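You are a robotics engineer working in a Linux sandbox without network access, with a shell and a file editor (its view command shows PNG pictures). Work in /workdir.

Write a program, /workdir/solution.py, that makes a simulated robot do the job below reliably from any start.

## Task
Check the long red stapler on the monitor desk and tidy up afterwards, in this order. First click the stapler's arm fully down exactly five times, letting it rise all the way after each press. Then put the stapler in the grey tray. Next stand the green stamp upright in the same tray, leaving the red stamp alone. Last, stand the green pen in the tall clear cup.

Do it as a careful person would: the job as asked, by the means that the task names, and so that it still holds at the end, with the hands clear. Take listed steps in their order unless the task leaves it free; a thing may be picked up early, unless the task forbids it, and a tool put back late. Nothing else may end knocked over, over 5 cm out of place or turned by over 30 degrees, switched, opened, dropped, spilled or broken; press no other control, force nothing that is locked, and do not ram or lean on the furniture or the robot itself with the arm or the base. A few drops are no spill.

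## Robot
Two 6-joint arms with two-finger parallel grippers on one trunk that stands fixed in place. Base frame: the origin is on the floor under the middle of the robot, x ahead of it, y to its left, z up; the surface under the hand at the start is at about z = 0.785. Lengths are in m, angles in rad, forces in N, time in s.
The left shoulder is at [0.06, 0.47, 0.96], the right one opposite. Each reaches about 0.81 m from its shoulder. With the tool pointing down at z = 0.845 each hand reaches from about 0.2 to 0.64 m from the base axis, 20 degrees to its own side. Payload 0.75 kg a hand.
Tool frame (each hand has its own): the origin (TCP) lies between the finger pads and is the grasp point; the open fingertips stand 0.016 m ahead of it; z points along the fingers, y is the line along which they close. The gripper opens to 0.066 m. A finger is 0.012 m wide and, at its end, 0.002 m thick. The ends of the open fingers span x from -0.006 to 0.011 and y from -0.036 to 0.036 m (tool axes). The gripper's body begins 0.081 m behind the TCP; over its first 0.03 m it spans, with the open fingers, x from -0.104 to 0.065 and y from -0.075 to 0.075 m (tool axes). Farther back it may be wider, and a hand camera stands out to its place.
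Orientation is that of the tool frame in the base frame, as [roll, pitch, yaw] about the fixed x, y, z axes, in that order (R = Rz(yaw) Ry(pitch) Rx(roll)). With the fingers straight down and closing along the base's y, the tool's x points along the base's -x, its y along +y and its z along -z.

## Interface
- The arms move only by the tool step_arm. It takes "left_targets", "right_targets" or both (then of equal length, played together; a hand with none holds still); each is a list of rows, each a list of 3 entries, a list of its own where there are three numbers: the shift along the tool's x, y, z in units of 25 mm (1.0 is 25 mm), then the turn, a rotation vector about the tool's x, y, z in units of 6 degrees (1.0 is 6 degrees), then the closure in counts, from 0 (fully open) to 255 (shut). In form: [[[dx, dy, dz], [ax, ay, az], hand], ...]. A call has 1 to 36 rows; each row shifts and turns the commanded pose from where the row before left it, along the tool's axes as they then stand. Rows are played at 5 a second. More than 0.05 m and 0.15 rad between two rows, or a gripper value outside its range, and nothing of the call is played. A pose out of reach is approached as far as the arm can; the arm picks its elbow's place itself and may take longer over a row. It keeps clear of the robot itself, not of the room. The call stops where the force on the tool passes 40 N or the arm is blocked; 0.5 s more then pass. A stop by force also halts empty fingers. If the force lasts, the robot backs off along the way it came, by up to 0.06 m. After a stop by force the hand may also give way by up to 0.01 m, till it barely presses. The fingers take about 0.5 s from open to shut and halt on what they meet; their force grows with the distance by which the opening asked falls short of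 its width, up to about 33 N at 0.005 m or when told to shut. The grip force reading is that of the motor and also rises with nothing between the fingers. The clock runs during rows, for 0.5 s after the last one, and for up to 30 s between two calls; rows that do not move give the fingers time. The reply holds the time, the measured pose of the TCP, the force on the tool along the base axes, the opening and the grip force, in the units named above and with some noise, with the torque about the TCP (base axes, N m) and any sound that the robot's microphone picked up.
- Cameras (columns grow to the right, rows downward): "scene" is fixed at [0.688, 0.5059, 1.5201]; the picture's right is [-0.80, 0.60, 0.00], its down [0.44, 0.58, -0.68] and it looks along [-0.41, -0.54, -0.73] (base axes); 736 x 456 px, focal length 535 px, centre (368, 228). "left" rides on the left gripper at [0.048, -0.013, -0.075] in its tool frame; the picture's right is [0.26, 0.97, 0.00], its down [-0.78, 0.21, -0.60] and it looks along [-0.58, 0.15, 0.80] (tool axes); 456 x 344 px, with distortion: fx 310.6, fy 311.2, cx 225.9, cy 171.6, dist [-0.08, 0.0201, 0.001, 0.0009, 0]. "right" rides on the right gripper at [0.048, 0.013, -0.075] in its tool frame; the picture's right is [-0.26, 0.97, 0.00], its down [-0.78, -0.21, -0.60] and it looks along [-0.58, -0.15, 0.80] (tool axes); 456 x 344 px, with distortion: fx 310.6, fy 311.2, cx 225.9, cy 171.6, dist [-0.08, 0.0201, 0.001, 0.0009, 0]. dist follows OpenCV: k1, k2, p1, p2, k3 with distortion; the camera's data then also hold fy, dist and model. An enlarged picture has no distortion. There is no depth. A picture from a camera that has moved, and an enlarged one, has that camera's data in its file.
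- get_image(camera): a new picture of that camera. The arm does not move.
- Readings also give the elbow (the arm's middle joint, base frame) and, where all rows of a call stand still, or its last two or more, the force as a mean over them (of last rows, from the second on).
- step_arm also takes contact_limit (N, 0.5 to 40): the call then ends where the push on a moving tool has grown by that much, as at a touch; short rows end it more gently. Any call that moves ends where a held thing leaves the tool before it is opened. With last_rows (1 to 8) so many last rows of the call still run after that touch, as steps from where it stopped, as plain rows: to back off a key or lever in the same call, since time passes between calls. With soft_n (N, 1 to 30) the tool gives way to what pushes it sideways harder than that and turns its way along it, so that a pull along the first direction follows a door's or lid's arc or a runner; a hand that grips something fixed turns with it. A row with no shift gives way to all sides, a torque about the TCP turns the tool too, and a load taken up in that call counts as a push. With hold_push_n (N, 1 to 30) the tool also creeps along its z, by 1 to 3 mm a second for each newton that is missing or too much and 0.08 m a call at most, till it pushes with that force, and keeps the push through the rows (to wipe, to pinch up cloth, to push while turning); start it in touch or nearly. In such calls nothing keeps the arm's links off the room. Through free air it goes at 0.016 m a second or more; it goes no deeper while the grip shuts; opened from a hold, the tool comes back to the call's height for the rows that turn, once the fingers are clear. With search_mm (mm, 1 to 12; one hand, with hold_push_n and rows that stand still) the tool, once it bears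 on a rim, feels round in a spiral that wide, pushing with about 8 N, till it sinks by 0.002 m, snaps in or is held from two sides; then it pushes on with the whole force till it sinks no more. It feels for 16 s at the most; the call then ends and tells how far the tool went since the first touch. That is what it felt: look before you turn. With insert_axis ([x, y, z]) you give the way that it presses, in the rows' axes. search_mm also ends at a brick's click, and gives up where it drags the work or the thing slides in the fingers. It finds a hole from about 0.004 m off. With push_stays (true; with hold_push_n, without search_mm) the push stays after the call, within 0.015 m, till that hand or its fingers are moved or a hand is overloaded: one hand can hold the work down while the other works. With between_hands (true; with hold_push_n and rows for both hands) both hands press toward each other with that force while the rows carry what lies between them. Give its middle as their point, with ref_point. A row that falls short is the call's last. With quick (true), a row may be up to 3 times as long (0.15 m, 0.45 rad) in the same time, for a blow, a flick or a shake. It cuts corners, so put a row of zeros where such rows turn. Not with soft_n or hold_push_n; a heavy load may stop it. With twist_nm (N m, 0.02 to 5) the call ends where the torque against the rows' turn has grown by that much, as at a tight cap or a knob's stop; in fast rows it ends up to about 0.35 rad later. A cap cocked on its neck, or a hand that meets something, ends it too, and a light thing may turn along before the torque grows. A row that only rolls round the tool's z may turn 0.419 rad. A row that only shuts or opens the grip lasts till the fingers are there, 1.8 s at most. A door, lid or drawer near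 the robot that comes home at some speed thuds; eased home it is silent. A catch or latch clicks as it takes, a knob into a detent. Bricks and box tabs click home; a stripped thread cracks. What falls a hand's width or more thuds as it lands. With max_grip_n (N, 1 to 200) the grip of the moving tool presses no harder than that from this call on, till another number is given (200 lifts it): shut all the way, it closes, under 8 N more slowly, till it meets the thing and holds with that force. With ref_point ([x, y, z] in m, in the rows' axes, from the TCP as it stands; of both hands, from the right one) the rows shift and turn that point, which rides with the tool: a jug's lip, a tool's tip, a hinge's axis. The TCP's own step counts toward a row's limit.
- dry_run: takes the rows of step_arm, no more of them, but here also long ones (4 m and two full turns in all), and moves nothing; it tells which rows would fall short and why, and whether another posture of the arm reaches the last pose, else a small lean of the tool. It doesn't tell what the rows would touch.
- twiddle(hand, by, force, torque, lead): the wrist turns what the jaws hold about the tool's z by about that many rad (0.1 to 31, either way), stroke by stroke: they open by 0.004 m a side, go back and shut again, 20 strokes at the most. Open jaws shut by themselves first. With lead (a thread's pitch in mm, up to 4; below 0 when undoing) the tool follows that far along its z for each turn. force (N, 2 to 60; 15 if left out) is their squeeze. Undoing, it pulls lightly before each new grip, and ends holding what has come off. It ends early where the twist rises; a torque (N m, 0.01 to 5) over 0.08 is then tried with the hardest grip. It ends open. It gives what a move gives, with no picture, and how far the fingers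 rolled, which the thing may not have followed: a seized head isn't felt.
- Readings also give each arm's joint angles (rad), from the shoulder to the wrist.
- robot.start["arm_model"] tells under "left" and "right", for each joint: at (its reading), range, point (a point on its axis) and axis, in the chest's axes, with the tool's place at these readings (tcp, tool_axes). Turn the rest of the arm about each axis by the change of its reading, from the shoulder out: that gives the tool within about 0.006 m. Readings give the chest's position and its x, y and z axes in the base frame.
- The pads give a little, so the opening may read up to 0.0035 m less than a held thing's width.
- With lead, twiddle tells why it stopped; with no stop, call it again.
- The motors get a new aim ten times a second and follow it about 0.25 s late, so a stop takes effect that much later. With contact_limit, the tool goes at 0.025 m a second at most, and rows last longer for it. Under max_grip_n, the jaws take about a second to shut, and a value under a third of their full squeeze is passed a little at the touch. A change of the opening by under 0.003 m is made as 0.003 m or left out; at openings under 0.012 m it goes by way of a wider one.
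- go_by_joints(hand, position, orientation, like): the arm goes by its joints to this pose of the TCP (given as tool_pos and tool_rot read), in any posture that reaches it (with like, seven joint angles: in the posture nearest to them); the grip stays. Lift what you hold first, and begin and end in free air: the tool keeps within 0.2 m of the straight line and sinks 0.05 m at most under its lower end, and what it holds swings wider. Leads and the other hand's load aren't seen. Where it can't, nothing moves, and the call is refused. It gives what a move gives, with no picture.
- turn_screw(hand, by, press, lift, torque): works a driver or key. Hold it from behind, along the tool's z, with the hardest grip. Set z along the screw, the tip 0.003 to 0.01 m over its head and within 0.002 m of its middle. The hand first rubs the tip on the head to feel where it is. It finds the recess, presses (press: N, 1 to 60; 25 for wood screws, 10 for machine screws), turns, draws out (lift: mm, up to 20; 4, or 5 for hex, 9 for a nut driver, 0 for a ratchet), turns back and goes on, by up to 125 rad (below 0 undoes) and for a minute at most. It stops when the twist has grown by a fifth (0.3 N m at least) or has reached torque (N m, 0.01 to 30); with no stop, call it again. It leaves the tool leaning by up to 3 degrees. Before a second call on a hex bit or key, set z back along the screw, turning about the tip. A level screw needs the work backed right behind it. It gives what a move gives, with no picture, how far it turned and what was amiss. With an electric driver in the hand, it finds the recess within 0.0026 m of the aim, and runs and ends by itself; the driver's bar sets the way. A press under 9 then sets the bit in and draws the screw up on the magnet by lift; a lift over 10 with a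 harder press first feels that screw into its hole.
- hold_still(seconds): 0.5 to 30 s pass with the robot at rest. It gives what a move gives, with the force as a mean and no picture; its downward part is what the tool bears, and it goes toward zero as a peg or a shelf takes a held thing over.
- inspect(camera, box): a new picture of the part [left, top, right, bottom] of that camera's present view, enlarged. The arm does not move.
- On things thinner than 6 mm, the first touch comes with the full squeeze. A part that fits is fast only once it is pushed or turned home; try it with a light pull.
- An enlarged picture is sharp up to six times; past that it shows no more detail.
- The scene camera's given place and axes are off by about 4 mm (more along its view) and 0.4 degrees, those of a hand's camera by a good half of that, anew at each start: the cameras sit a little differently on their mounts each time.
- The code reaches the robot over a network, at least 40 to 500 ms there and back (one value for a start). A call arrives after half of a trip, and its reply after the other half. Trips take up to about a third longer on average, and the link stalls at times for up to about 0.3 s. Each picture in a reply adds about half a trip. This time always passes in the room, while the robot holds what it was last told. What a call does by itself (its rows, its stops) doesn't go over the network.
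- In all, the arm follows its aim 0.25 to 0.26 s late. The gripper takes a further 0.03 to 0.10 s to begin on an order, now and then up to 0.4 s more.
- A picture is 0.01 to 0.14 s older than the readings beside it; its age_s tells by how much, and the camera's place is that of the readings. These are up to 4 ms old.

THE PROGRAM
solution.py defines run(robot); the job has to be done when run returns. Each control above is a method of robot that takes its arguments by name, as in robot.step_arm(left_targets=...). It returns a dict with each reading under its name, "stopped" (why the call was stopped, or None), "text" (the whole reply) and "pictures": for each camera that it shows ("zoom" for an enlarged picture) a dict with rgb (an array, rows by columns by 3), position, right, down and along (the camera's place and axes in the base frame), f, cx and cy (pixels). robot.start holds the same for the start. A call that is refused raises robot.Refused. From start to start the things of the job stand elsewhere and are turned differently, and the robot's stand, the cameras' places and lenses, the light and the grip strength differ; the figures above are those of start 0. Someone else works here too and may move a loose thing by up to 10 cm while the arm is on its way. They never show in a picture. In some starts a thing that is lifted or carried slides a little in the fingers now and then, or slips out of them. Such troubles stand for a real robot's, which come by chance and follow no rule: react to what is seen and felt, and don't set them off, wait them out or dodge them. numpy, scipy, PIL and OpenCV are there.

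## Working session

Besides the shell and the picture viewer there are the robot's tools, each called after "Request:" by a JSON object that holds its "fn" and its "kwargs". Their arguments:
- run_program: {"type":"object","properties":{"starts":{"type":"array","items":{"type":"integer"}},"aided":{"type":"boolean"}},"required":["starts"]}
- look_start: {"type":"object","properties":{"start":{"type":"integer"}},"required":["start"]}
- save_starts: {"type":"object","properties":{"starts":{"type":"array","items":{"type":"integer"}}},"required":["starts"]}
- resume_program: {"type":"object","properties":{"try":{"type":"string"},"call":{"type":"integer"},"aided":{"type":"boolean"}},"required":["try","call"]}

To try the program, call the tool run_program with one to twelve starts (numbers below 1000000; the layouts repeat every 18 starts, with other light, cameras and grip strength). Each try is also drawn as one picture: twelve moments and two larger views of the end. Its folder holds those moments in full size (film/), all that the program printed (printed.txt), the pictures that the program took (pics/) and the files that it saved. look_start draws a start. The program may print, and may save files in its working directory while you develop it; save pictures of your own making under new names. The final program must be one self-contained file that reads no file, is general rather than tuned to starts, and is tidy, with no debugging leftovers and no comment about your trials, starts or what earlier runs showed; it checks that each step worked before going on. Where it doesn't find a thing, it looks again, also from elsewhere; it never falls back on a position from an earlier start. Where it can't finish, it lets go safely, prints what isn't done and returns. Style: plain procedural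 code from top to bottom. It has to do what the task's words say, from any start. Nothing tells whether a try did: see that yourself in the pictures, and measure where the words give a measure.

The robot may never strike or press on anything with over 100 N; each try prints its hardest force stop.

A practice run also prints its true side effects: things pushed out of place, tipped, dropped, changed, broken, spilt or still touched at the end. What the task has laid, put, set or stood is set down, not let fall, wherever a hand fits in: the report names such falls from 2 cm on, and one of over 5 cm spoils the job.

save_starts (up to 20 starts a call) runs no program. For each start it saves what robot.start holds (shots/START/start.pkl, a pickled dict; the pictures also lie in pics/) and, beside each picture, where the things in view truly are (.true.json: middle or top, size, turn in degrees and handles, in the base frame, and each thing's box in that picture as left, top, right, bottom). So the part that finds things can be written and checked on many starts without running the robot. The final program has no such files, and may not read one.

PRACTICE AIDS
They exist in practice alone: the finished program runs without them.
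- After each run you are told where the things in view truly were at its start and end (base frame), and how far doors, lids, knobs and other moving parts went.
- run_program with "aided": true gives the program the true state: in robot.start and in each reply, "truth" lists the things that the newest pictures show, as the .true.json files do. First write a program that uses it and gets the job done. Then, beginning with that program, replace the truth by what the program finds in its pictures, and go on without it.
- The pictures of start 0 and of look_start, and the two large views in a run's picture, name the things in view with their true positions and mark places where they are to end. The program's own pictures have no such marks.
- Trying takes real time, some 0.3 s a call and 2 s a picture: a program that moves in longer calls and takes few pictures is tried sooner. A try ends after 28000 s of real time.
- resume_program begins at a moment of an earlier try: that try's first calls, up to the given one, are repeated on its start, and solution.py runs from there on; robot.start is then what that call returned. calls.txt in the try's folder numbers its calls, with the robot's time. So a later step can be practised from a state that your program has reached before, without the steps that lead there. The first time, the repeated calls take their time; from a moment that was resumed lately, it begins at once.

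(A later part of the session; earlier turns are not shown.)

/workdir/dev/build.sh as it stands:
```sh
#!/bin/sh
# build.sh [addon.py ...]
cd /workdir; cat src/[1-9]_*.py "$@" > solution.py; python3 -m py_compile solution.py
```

```bash
cd /workdir && cat src/4_job.py
```

```text
# ---------------------------------------------------------------- looking around

DESK_SPOTS = np.array([[0.42, 0.0, DESK], [0.42, 0.2, DESK], [0.4, -0.2, DESK], [0.3, 0.1, DESK], [0.52, 0.05, DESK]])


def watch(hand, point, advance=0.2, swing=0.0, roll=0.0):
    """Aim a hand's camera at a point. With the usual values, the hand stands back out of the way."""
    way = point - shoulder(hand)
    bearing = np.arctan2(way[1], way[0]) + swing
    advance = min(advance, length(way[:2]) - 0.12)
    poses = []
    for back, height in itertools.product((0, 0.04, 0.08, 0.16), (0, 0.05, -0.05)):
        eye = shoulder(hand) + [0, 0, 0.27 - 0.3 * advance + height]
        eye[:2] += (advance - back) * np.array([np.cos(bearing), np.sin(bearing)])
        sight = point - eye
        camera = pose_of(eye, y=np.arccos(sight[2] / length(sight)), z=np.arctan2(sight[1], sight[0]))
        poses.append([camera @ pose_of(z=roll) @ pose_of(y=24 * DEG) @ pose_of([-0.048, 0, 0.075])])
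    best = choose(hand, np.array(poses), 0.3 * np.arange(len(poses)), OPEN)
    if not best:
        raise RuntimeError(f"the {hand} hand has no place to look from")
    travel(hand, poses[best[0][1]][0])
    set_fingers(hand, OPEN)


def look(name, first=None, wanted=1):
    """Check a thing from one camera after another, till enough of them have seen it in its place.

    Gives None where no camera can tell. Furniture may hide the thing from the scene camera, so
    that one does not outvote the hands' cameras.
    """
    votes, told = 0, False
    for camera in sorted(PICTURE_SIZE, key=lambda camera: camera != first):
        view = close_view(camera, name, where[name]) if votes < wanted else None
        there = verdict(name, measure(view)[name]) if view else None
        votes += (there is True) - (there is False and camera in SIDE)
        told = told or there is not None
    return votes > 0 if told else None


def check_grip(name):
    """Look how a thing is held; gives how far it has slid in the fingers, at its farthest corner."""
    arm, corners = arms[holder(name)], np.concatenate(BLOCKS[name])
    before = placed(arm["grip"], corners)
    cameras = sorted(PICTURE_SIZE, key=lambda camera: camera != holder(name))
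    views = [close_view(camera, name, where[name]) for camera in cameras]
    measure_grip(name, [view for view in views if view])
    return length(placed(arm["grip"], corners) - before).max()


def find(name, needed=True):
    """Make sure where a thing is: check it, or else search for it from one place after another."""
    free, last = [hand for hand in SIDE if not arms[hand]["holds"]], where.get(name)
    if last is not None:
        if look(name):
            return
        for hand in free:
            watch(hand, middle(name))
        loosen(name, RESTING / 4)
        if look(name):
            return
    tour = [(spot, advance, swing) for advance, swing in ((0.2, 0), (0.4, 0.25)) for spot in DESK_SPOTS]
    for stand in [None] + tour:
        cameras = free
        if stand:
            cameras = [min(free, key=lambda hand: length(stand[0] - shoulder(hand)))]
            for hand in set(free) - set(cameras):
                watch(hand, DESK_SPOTS[0])
            watch(cameras[0], *stand)
        views = [take_view(camera) for camera in ["scene"] + cameras]
        for fallen, view in itertools.product((False, True)[:1 + (name in GOAL)], views):
            if search(view, name, fallen) and look(name, wanted=3):
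                return
    where.pop(name, None)
    if last is not None:
        believe(name, last, RESTING)
    if needed:
        raise RuntimeError(f"the {name} is nowhere to be seen")


def check_desk():
    """Find again whatever is no longer where it was."""
    for name, grade in measure(take_view("scene")).items():
        if verdict(name, grade) is False and not holder(name):
            find(name, needed=False)


def desk_edge(view):
    """The x at which the white desk begins in the scene camera's picture."""
    xs, ys = np.arange(0.1, 0.4, 0.005), np.arange(-0.3, 0.3, 0.01)
    pixels = np.array([project(view, view["given"], np.array([[x, y, DESK] for y in ys]))[0] for x in xs])
    light = np.median(sample(view["maps"]["light"], pixels), axis=1)
    return xs[np.argmax(light[4:] - light[:-4]) + 2]


def fence_off():
    """Keep the arms off the monitor behind the things and the machine to the right of them."""
    spots = np.array([pose[:3, 3] for pose in where.values()]) / MM
    behind, beside = spots[:, 0].max() + 55, spots[:, 1].min() - 140
    monitor = where["green stamp"][1, 3] / MM + 80
    now["furniture"] = [DESK_TOP, PLATFORM,
                        block((behind, 1200), (monitor, 1200), (890, 1500)),
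                        block((behind + 100, 1200), (-1200, 1200), (700, 1500)),
                        block((behind - 260, 1200), (-1200, beside), (700, 890)),
                        block((behind - 160, 1200), (-1200, beside), (890, 1500))]


def survey():
    """Find the things and calibrate both hands on them."""
    now["whole"] = {camera: take_view(camera) for camera in PICTURE_SIZE}
    now["scene eye"] = now["whole"]["scene"]["given"][:3, 3]
    now["desk edge"] = desk_edge(now["whole"]["scene"])
    names = ["stapler", "green stamp", "tray", "pen", "red stamp", "cup"]
    for name in names:
        search(now["whole"]["scene"], name)
    for hand in SIDE:
        measure_fingers(now["whole"][hand])
        watch(hand, DESK_SPOTS[0])
    for hand in SIDE:
        for advance, swing, roll in ((0.2, 0, 0), (0.36, 0.3, 0.5), (0.36, -0.3, -0.5), (0.2, 0, 0)):
            watch(hand, DESK_SPOTS[0] + [0, 0.05 * SIDE[hand], 0], advance, swing, roll)
            view = take_view(hand)
            measure(view)
            for name in names:
                if name not in where:
                    search(view, name)
    for name in names:
        if name not in where or not look(name, wanted=2):
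            where.pop(name, None)
            find(name, needed=name != "red stamp")
    fence_off()


# ---------------------------------------------------------------- clicking the stapler

CLICKS = 5
PRESS_POINT, PRESS_STROKE = np.array([0.041, 0, 0.0585]), np.array([0.004, 0, -0.0158])


def leaning(tilt, turn):
    """The tool pointing down, tilted toward the side that it is turned to."""
    return pose_of(y=(180 - tilt) * DEG, z=turn * DEG)


def on_tips(tool, point, spread):
    """The tool shifted so that its fingertips end at a point; `spread` weighs the lowest corner."""
    tips = placed(tool, np.concatenate(both_fingers(FINGER_END[:4], 0)))
    weights = np.exp((tips[:, 2].min() - tips[:, 2]) / spread)
    return shifted(tool, point - np.r_[weights @ tips[:, :2] / weights.sum(), tips[:, 2].min()])


def push_to_stop(hand, bottom):
    """Push down till the fingers sink no farther, which has to be at about this pose."""
    lags, heights = arms[hand]["lags"].copy(), []
    reach(hand, shifted(bottom, -5 * MM * UP), tolerance=1)
    arms[hand]["lags"] = lags
    for _ in range(4):
        heights.append(true_tool(hand)[2, 3] - bottom[2, 3])
        if len(heights) > 1 and heights[-2] - heights[-1] < 1.3 * MM and abs(heights[-1]) < 6 * MM:
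            return
        if heights[-1] < -6 * MM:
            break
        play(hand, [shifted(arms[hand]["aim"], -k * MM * UP) for k in (2, 4, 4)])
    raise RuntimeError("the stapler's arm was not felt on its stop")


def press(hand, touch):
    """Press the stapler's arm once and count the click, also where the force ends the push down there."""
    bottom = shifted(touch, where["stapler"][:3, :3] @ PRESS_STROKE)
    reach(hand, touch, tolerance=1)
    try:
        push_to_stop(hand, bottom)
    except RuntimeError:
        now["clicks"] += abs(true_tool(hand)[2, 3] - bottom[2, 3]) < 3 * MM
        raise
    now["clicks"] += 1
    loosen("stapler", RESTING / 6)


def click_stapler():
    find("stapler")
    if now["clicks"] == CLICKS:
        return
    check_desk()
    stances = list(itertools.product(range(0, 50, 5), range(0, 360, 15)))
    touches = np.array([on_tips(leaning(*stance), PRESS_POINT, 1 * MM) for stance in stances])
    sweeps = np.stack([shifted(where["stapler"] @ touches, up * UP) for up in (-0.025, 0, 0.05)], 1)
    costs = np.array([tilt / 30 for tilt, _ in stances])
    plans = [(cost, hand, index) for hand in SIDE for cost, index in choose(hand, sweeps, costs, 0, skip="stapler")]
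    if not plans:
        raise RuntimeError("no hand can press the stapler")
    _, hand, index = min(plans)
    watch(OTHER[hand], middle("stapler"))
    travel(hand, sweeps[index, 2])
    if not look("stapler", hand, wanted=2):
        raise RuntimeError("the stapler is not where it was")
    set_fingers(hand, 0)
    while True:
        reach(hand, shifted(where["stapler"] @ touches[index], 12 * MM * UP), tolerance=2 * MM)
        if not look("stapler", OTHER[hand]):
            raise RuntimeError("the stapler is not seen with its arm up")
        if now["clicks"] == CLICKS:
            break
        press(hand, where["stapler"] @ touches[index])
    reach(hand, shifted(where["stapler"] @ touches[index], 0.05 * UP), GENTLE, 0.01)
    watch(hand, middle("stapler"))


# ---------------------------------------------------------------- tidying up

GOAL = {"stapler": "tray", "green stamp": "tray", "pen": "cup"}
JAWS = {"stapler": 0.056, "green stamp": OPEN, "pen": 0.028}
BACK = 0.05


def grasps(name):
    """Tool poses in a thing's own axes that grip it, as taken and as held, and how much each is disliked.

    Fingers that close askew turn the thing on the desk until it lies flat between them.
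    """
    found = []
    if name == "stapler":
        for tilt, turn, skew, along in itertools.product(range(-30, 61, 10), (0, 180), (0, -10, 10, -20, 20),
                                                         (0, -0.025, 0.025)):
            tool = shifted(leaning(tilt, turn), [along, 0, 0.044 + along / 10])
            found.append((tool, skew, (tilt / 45) ** 2 + abs(skew) / 10 + 8 * bool(along)))
    if name == "green stamp":
        steepest, back = (70, 0) if upright(name) else (130, 7 * MM)
        for tilt, turn, skew in itertools.product(range(-steepest, steepest + 1, 10), range(0, 360, 90),
                                                  (0, -15, 15, -30, 30)):
            tool = shifted(leaning(tilt, turn), [0, 0, 0.052]) @ pose_of([0, 0, -back])
            found.append((tool, skew, (tilt / 60) ** 2 + abs(skew) / 20 + (turn % 180 > 0) * (1 + abs(skew) / 5)))
    if name == "pen":
        # The rubber grip gives a better hold than the end with the clip.
        for tilt, turn, along in itertools.product(range(-40, 51, 10), (0, 180), (-40, -32, 32, 40)):
            tool = on_tips(leaning(tilt, turn), np.array([along, 0, -4.2]) * MM, 4 * MM)
            found.append((tool, 0, (tilt / 50) ** 2 + 3 * (along < 0) + abs(along) / 80))
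    held, _, costs = map(np.array, zip(*found))
    vertical = np.r_[0, 0, 0, where[name][2, :3]]
    return np.array([nudged(tool, skew * DEG * vertical) for tool, skew, _ in found]), held, costs


def relay_berths(name):
    """Stops on the desk for a thing that no single grasp takes all the way, and their costs.

    They are rated by how well the hand next to the goal can take the thing on from there. A fallen
    stamp may also be laid down again, where that hand can take it aslant.
    """
    places = itertools.product(now["desk edge"] + np.arange(0.1, 0.29, 0.03), np.arange(-0.12, 0.2, 0.03),
                               range(0, 360, 30))
    spots = np.array([pose_of([x, y, DESK], z=turn * DEG) for x, y, turn in places
                      if floor_under(name, [x, y, DESK]) == DESK])
    costs = 4 + (np.max([length(spots[:, :2, 3] - shoulder(hand)[:2]) for hand in SIDE], axis=0) - 0.5) / 0.08
    hand = min(SIDE, key=lambda hand: length(shoulder(hand) - middle(GOAL[name])))
    usual, *fallen = resting_poses(name, name == "green stamp" and not upright(name))
    _, tools, dislikes = grasps(name)
    onward = strain(hand, joints_for(hand, (spots @ usual)[:, None] @ tools[dislikes < 0.5]))
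    found = list(zip(spots @ usual, costs + np.minimum(onward.min(1, initial=9), 9)))
    for rest in fallen:
        aslant = spots @ shifted(leaning(45, 0), [-0.02, 0, 0.022])
        found += [(spots[index] @ rest, cost + 8)
                  for cost, index in choose(hand, aslant[:, None], costs, OPEN, count=40, skip=name)]
    return map(np.array, zip(*found))


def berths(name, relay):
    """Where a thing may be set down, in the axes of its goal, and how much each place is disliked."""
    goal, hull = where[GOAL[name]], np.concatenate([skin(corners, 0.02) for corners in BLOCKS[name]])
    if relay:
        poses, costs = relay_berths(name)
    elif name == "pen":
        poses = goal @ [pose_of([0, 0, CUP_FLOOR + 0.072], y=end * DEG, z=turn * DEG)
                        for end in (90, -90) for turn in range(0, 360, 15)]
        costs = np.zeros(len(poses))
    else:
        rows = (-42, -34, 34, 42) if name == "stapler" else range(-45, 46, 15)
        places = itertools.product(range(-60, 61, 20), rows, range(0, 360, 10 if name == "stapler" else 30))
        poses = np.array([pose_of([x * MM, y * MM, TRAY_FLOOR], z=turn * DEG) for x, y, turn in places])
        poses = goal @ poses[(np.abs(placed(poses, hull)[..., :2]) < TRAY_INSIDE - 12 * MM).all((1, 2))]
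        costs = 20 * np.maximum(now["desk edge"] + 0.15 - poses[:, 0, 3], 0)
    for other in set(where) - {name, None if relay else GOAL[name]}:
        points = within(other, placed(poses, hull))
        free = np.min([gap_to(corners, points).min(1) for corners in BLOCKS[other]], axis=0) > 0.022
        poses, costs = poses[free], costs[free]
    return np.linalg.inv(goal) @ poses, costs


def hover_height(name, relay):
    return 0.095 if name == "pen" and not relay else 0.035


def hides(tools, eye, point):
    """For each tool pose: whether the hand would stand between an eye and a point."""
    sight = placed(np.linalg.inv(tools), np.linspace(point, eye, 60))
    return np.min([gap_to(corners, sight).min(1) for corners in hand_blocks(0)], axis=0) < 0.012


def best_berth(hand, name, grip, relay, poses, costs):
    """The cheapest of these berths for a thing held like this, as a list of one (cost, index) or none."""
    tools = where[GOAL[name]] @ poses @ np.linalg.inv(grip)
    hover = hover_height(name, relay)
    sweeps = np.stack([shifted(tools, hover * UP), tools, tools @ pose_of([0, 0, -BACK])], 1)
    costs = costs + strain(hand, joints_for(hand, sweeps[:, 2]))
    if name == "pen" and not relay:
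        mouth, onlooker = middle("cup") + 0.05 * UP, shoulder(OTHER[hand]) * [1, 0.6, 1] + [0.35, 0, 0.15]
        costs += 3 * hides(sweeps[:, 0], onlooker, mouth) + hides(sweeps[:, 0], now["scene eye"], mouth)
    return choose(hand, sweeps[:, :2], costs, JAWS[name], load=name, grip=grip)


def plan_grasp(name, rounds):
    """The hand and grasp that serve best for both taking a thing and setting it down.

    The more rounds the thing has been carried, the less a further stop on the way is liked.
    """
    tools, held, costs = grasps(name)
    taken = where[name] @ tools
    sweeps = np.stack([taken @ pose_of([0, 0, -back]) for back in (BACK, BACK / 2, 0)], 1)
    # With the fingers one above the other, a grip would tip the thing or lean on the desk.
    costs = np.where(np.abs(taken[:, 2, 1]) < 0.45, costs, np.inf)
    takes = [(cost, hand, index) for hand in SIDE for cost, index in choose(
        hand, sweeps, costs + strain(hand, joints_for(hand, shifted(taken, 0.03 * UP))) / 4, JAWS[name], count=14)]
    plans = []
    for relay in (False, True):
        poses, prices = berths(name, relay)
        prices = prices + 3 * rounds * relay
        for cost, hand, index in sorted(takes):
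            if not plans or cost + prices.min(initial=99) < min(plans)[0]:
                best = best_berth(hand, name, np.linalg.inv(held[index]), relay, poses, prices)
                plans += [(cost + more, hand, index, relay) for more, _ in best]
    if not plans:
        raise RuntimeError(f"no hand can take the {name}")
    _, hand, index, relay = min(plans)
    return hand, tools[index], held[index], relay


def pick_up(name, hand, grasp, held, relay):
    watch(OTHER[hand], middle(name))
    set_fingers(hand, JAWS[name])
    travel(hand, where[name] @ grasp @ pose_of([0, 0, -BACK]))
    for back, wanted in ((0.022, 2), (0, 1)):
        if not look(name, hand, wanted):
            raise RuntimeError(f"the {name} is not where it was")
        reach(hand, where[name] @ grasp @ pose_of([0, 0, -back]))
    width = np.ptp(placed(np.linalg.inv(grasp), PARTS[name][0][1])[:, 1])
    set_fingers(hand, 0, stages=3)
    if not 4 * MM < opening(hand) < width + 6 * MM:
        raise RuntimeError(f"the fingers missed the {name}")
    grip = np.linalg.inv(true_tool(hand)) @ where[name] @ grasp @ np.linalg.inv(held)
    arms[hand].update({"holds": name, "grip": grip, "held width": opening(hand), "relay": relay})
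    reach(hand, shifted(true_tool(hand), 0.025 * UP), tolerance=0.01)


def set_down(name):
    hand, goal = holder(name), GOAL[name]
    arm, relay = arms[hand], arms[hand]["relay"]
    check_grip(name)
    if not relay:
        # A swing of the pen in the fingers shows best from close by and from the side.
        advance, swing = (0.4, -0.5 * SIDE[hand]) if name == "pen" else (0.2, 0)
        watch(OTHER[hand], middle(goal), advance, swing)
        if look(goal) is False:
            find(goal)
    poses, costs = berths(name, relay)
    # Where the fingers would touch first, the thing is let go a few millimetres higher.
    for drop in (0, 4 * MM, 12 * MM)[:3 if name == "pen" else 2]:
        best = best_berth(hand, name, arm["grip"], relay, shifted(poses, drop * UP), costs)
        if best:
            break
    else:
        arm["relay"] = not relay
        raise RuntimeError(f"the {name} can't be set down as it is held")

    def over_berth(height):
        return shifted(where[goal] @ poses[best[0][1]] @ np.linalg.inv(arm["grip"]), (drop + height) * UP)

    hover = hover_height(name, relay)
    if relay:
        watch(OTHER[hand], over_berth(0)[:3, 3])
    travel(hand, over_berth(hover))
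    for heights in ((hover, hover - 0.025), (hover - 0.025, 0)):
        if not relay and look(goal) is False:
            raise RuntimeError(f"the {goal} is not where it was")
        if check_grip(name) > 12 * MM:
            raise RuntimeError(f"the {name} has slid in the fingers")
        for height in heights:
            reach(hand, over_berth(height))
    arm["holds"] = None
    set_fingers(hand, JAWS[name], stages=3)
    loosen(name, ASKEW / 2 if name == "pen" and not relay else RESTING / 4)
    loosen(goal, RESTING / 6)
    reach(hand, true_tool(hand) @ pose_of([0, 0, -BACK]), tolerance=0.01)
    watch(hand, middle(name))


def in_place(name):
    """Whether a thing, as last seen, rests in its tray or cup."""
    pose = where[name]
    if name == "pen":
        # Nothing but the cup can hold the pen this steeply.
        return abs(pose[2, 0]) > np.cos(30 * DEG) and length(within("cup", pose[:3, 3])[0, :2]) < 0.035
    corners = within("tray", placed(pose, np.concatenate(BLOCKS[name])))
    on_its_side = name == "stapler" and abs(pose[2, 1]) > np.cos(15 * DEG)
    return (np.abs(corners[:, :2]) < TRAY_INSIDE + 6 * MM).all() and (pose[2, 2] > np.cos(6 * DEG) or on_its_side)


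def tidy(name):
    for rounds in range(5):
        if not holder(name):
            find(GOAL[name])
            find(name)
            if in_place(name):
                return
            check_desk()
            pick_up(name, *plan_grasp(name, rounds))
        set_down(name)
    raise RuntimeError(f"the {name} does not stay in the {GOAL[name]}")


def back_off(hand):
    """Draw a hand a little away from whatever it was doing."""
    tool = true_tool(hand)
    if tool[2, 3] > DESK + 0.2:
        return
    if arms[hand]["holds"]:
        reach(hand, shifted(tool, 0.02 * UP), tolerance=0.01)
        return
    if opening(hand) > 3 * MM:
        set_fingers(hand, OPEN)
    succeeds(reach, hand, tool @ pose_of([0, 0, -BACK]), SLOW, 0.01)
    watch(hand, DESK_SPOTS[0])


def let_go(hand):
    """Set down what a hand holds, on a free place or else right below, and stand back."""
    arm = arms[hand]
    arm["relay"] = True
    if arm["holds"] and not attempt(set_down, arm["holds"]) and arm["holds"]:
        corners = placed(where[arm["holds"]], np.concatenate(BLOCKS[arm["holds"]]))
        drop = corners[:, 2].min() - floor_under(arm["holds"], corners.mean(0))
        arm["holds"] = None
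        reach(hand, shifted(true_tool(hand), -drop * UP), tolerance=3 * MM)
    back_off(hand)


def succeeds(step, *arguments):
    try:
        step(*arguments)
    except (RuntimeError, now["robot"].Refused) as trouble:
        print(f"Trouble: {trouble}.")
        return False
    return True


def attempt(step, *arguments):
    """Do a step, backing off and beginning it anew after trouble; False if it keeps failing."""
    for setbacks in range(10):
        now["whim"] = max(setbacks - 1, 0)
        if succeeds(step, *arguments):
            return True
        for hand in SIDE:
            succeeds(back_off, hand)
    return False


def run(robot):
    doubt = np.concatenate(list(DOUBT.values()))
    where.clear()
    now.update(robot=robot, reply=robot.start, mean=np.zeros(len(doubt)), cov=np.diag(doubt ** 2),
               clicks=0, furniture=[DESK_TOP, PLATFORM], dice=np.random.default_rng(0), whim=0)
    for hand in SIDE:
        arms[hand] = {"aim": read_tool(hand), "width": OPEN, "lags": FIRST_LAGS.copy(),
                      "holds": None, "grip": None}
    steps = [("find the things", survey), ("click the stapler five times", click_stapler)]
    steps += [(f"put the {name} in the {goal}", tidy, name) for name, goal in GOAL.items()]
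    steps += [(f"see that the {name} has stayed", tidy, name) for name in GOAL]
    while steps and attempt(*steps[0][1:]):
        steps.pop(0)
    if steps:
        for hand in SIDE:
            attempt(let_go, hand)
    print("Not done: " + "; ".join(step[0] for step in steps) + "." if steps else "All done.")
```

```bash
cd /workdir && dev/build.sh dev/dbg.py dev/log.py && cat dev/dbg.py dev/log.py
```

```text
TN={'stapler':'stapler','green stamp':'passed stamp','red stamp':'reject stamp','pen':'pen','tray':'scrap tray','cup':'tall sample cup'}
def true_poses(things):
    out={}
    for n,N in TN.items():
        for t in things:
            if t['name']==N and 'centre' in t: out[n]=pose_of([*t['centre'][:2],DESK+0.005*(n=='pen')],z=(t['yaw']+180*(n=='stapler'))*DEG)
    return out
def draw(view,poses=None,sc=1):
    im=cv2.resize(view['rgb'],None,fx=sc,fy=sc,interpolation=cv2.INTER_CUBIC).copy();eye=camera_pose(view,now['mean'])
    for c in cv2.findContours(cv2.resize(view['hidden'],None,fx=sc,fy=sc),1,1)[0]:cv2.polylines(im,[c],True,(0,120,255),1)
    for n,X in (poses or where).items():
        for k,P in PARTS[n]:
            px,d=project(view,eye,placed(X,P))
            if d.min()>0.015:cv2.polylines(im,[np.round(((cv2.convexHull(px.astype(np.float32))+.5)*sc-.5)*16).astype(np.int32)],True,(255,255,0),1,cv2.LINE_AA,4)
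    return im
def perr(n,T):
    t=twist_between(T,where[n]);a=t[5]/DEG
    if n in('tray','green stamp','red stamp'):a=(np.arctan2(where[n][1,0],where[n][0,0])-np.arctan2(T[1,0],T[0,0]))/DEG;a=(a+90)%180-90
    return '%s %.1f %.1f %.1f|%.0f'%(n,*(t[:3]*1e3),0 if n=='cup' else a)

# ---- dev logger
import time as _t
np.set_printoptions(precision=1,suppress=True,linewidth=250)
_L={'n':0,'g':{},'truth':[],'calls':0}
def L(*a):
    with open('log.txt','a') as f:print('%6.1f c%d'%(now['reply']['clock'],_L['calls']),*a,file=f)
def _wrap(name,after=None,before=None):
    f=globals()[name]
    def g(*a,**k):
        if before:before(*a,**k)
        try:r=f(*a,**k)
        except RuntimeError as e:
            if not getattr(e,'seen',0):e.seen=1;L('!!',name,e)
            raise
        if after:after(r,*a,**k)
        return r
    globals()[name]=g
def _fit(r,v,n):_L['g'].update(r[2])
_wrap('fit',_fit)
def _rel(n):
    tp=true_poses(_L['truth']);ref=[m for m in ('red stamp','tray','cup') if m in tp and m in where]
    if n not in tp or not ref:return ''
    off=np.mean([where[m][:3,3]-tp[m][:3,3] for m in ref],0);return str((where[n][:2,3]-tp[n][:2,3]-off[:2])*1e3)
def _meas(r,v):
    _L['n']+=1;g=r;r={n:verdict(n,g[n]) for n in g}
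    L(' see v%03d'%_L['n'],v['camera'],'f%.0f'%v['f'],' '.join('%s%s%.0f/%.0f'%(n[:3],{True:'+',False:'-',None:'?'}[r[n]],g[n]['met']*100,g[n]['seen']*100) for n in r if g[n]['seen']))
    im=draw(v);cv2.imwrite('v%03d.jpg'%_L['n'],(255*(im[:,:,::-1]/255.)**.7).astype(np.uint8),[1,85])
_S=[]
def _snap(v):
    _S.append(dict(n=_L['n']+1,pic=v.get('pic'),view={k:x for k,x in v.items() if k not in('rgb','maps','hidden')},hidden=cv2.imencode('.png',v['hidden'])[1],where={k:x.copy() for k,x in where.items()},mean=now['mean'].copy(),cov=now['cov'].copy(),arms={h:dict(a) for h,a in arms.items()},reply={k:x for k,x in now['reply'].items() if k not in('pictures','truth','text','arm_model')},env={k:now.get(k) for k in('furniture','desk edge','scene eye','clicks')}))
_wrap('measure',_meas,_snap)
def _tv(r,*a,**k):
    if r:r['pic']=_L.get('pics')
_wrap('take_view',_tv)
def _reach(r,h,tool,*a,**k):
    m=twist_between(true_tool(h),tool);L(' reach',h[0],tool[:3,3]*1e3,'miss',m[:3]*1e3,'%.1fdeg'%(length(m[3:])/DEG),'F',np.array(now['reply'][h+'_wrist_force']),'w%.1f'%(opening(h)*1e3))
_wrap('reach',_reach)
def _trav(r,h,tool):
    m=twist_between(true_tool(h),tool);L(' travel',h[0],tool[:3,3]*1e3,'miss',m[:3]*1e3,'%.1fdeg'%(length(m[3:])/DEG),'q',true_joints(h),'w%.1f'%(opening(h)*1e3))
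_wrap('travel',_trav)
def _play(r,h,aims):
    if now.get('pressing'):L('   z %.1f'%(true_tool(h)[2,3]*1e3),true_tool(h)[:2,3]*1e3,'aim-read %.1f'%((arms[h]['aim'][2,3]-read_tool(h)[2,3])*1e3),np.array(now['reply'][h+'_wrist_force']))
_wrap('play',_play)
_wrap('press',lambda r,h,t:(now.update(pressing=0),L('click',now['clicks'])),lambda h,t:(now.update(pressing=1),L('press',h,'touch z %.1f'%(t[2,3]*1e3))))
_wrap('set_fingers',lambda r,h,w,stages=1:stages>1 and L(' fingers',h[0],w,'->%.1f'%(opening(h)*1e3),now['reply'][h+'_grasp_force']))
_wrap('search',lambda r,v,n,fallen=False:L(' search',v['camera'],n,fallen,r,where[n][:3,3]*1e3 if r else ''))
_wrap('plan_grasp',lambda r,n,k:L('PLAN',n,r[0],'tilt %.0f turn %.0f'%(-np.arcsin(r[1][2,0])/DEG,np.arctan2(-r[1][0,1],r[1][1,1])/DEG),r[1][:3,3]*1e3,'RELAY'*r[3]))
_G={}
def _lookb(n,*a,**k):_G['p']=where[n].copy()
def _look(r,n,*a,**k):
    d=twist_between(_G['p'],where[n]);L(' look',n,r,'moved',d[:3]*1e3,d[3:]/DEG,'at',where[n][:3,3]*1e3,'err',_rel(n) if not holder(n) else 'held')
_wrap('look',_look,_lookb)
_wrap('measure_grip',lambda r,n,v:L(' look',n,True,'moved',*[x for x in twist_between(_G['g'],arms[holder(n)]['grip']).reshape(2,3)*[[1e3],[57.3]]],'TCP in thing',np.linalg.inv(arms[holder(n)]['grip'])[:3,3]*1e3,'held'),lambda n,v:_G.update(g=arms[holder(n)]['grip']))
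for _n in ['survey','click_stapler','tidy','pick_up','set_down','back_off','find']:
    _wrap(_n,None,lambda *a,_n=_n,**k:L('==',_n,*a[:1]))
_run=run
class _R:
    def __init__(s,r):s.r=r;s.start=r.start;s.Refused=r.Refused
    def __getattr__(s,n):
        def f(**k):
            _L['calls']+=1;r=getattr(s.r,n)(**k)
            if n=='inspect':_L['pics']=_L.get('pics',0)+1
            if r.get('truth'):_L['truth']=r['truth']+_L['truth'][:40]
            if r.get('stopped') or 'sound' in r['text']:L('TEXT',r.get('stopped'),[l for l in r['text'].split('\n') if not l.startswith(('left_','right_','chest','clock','right joints','left joints'))])
            return r
        return f
def true_poses(things):
    out={}
    for n,N in TN.items():
        for t in things[::-1]:
            if t['name']==N and 'centre' in t: out[n]=pose_of([*t['centre'][:2],DESK])
    return out
def run(robot):
    t=_t.process_time()
    try:_run(_R(robot))
    finally:
        import pickle;pickle.dump(_S,open('snaps.pkl','wb'))
    L('END cpu %.0f'%(_t.process_time()-t),{h:now['mean'][SLOT[h,'zeros']]/DEG for h in SIDE})
```

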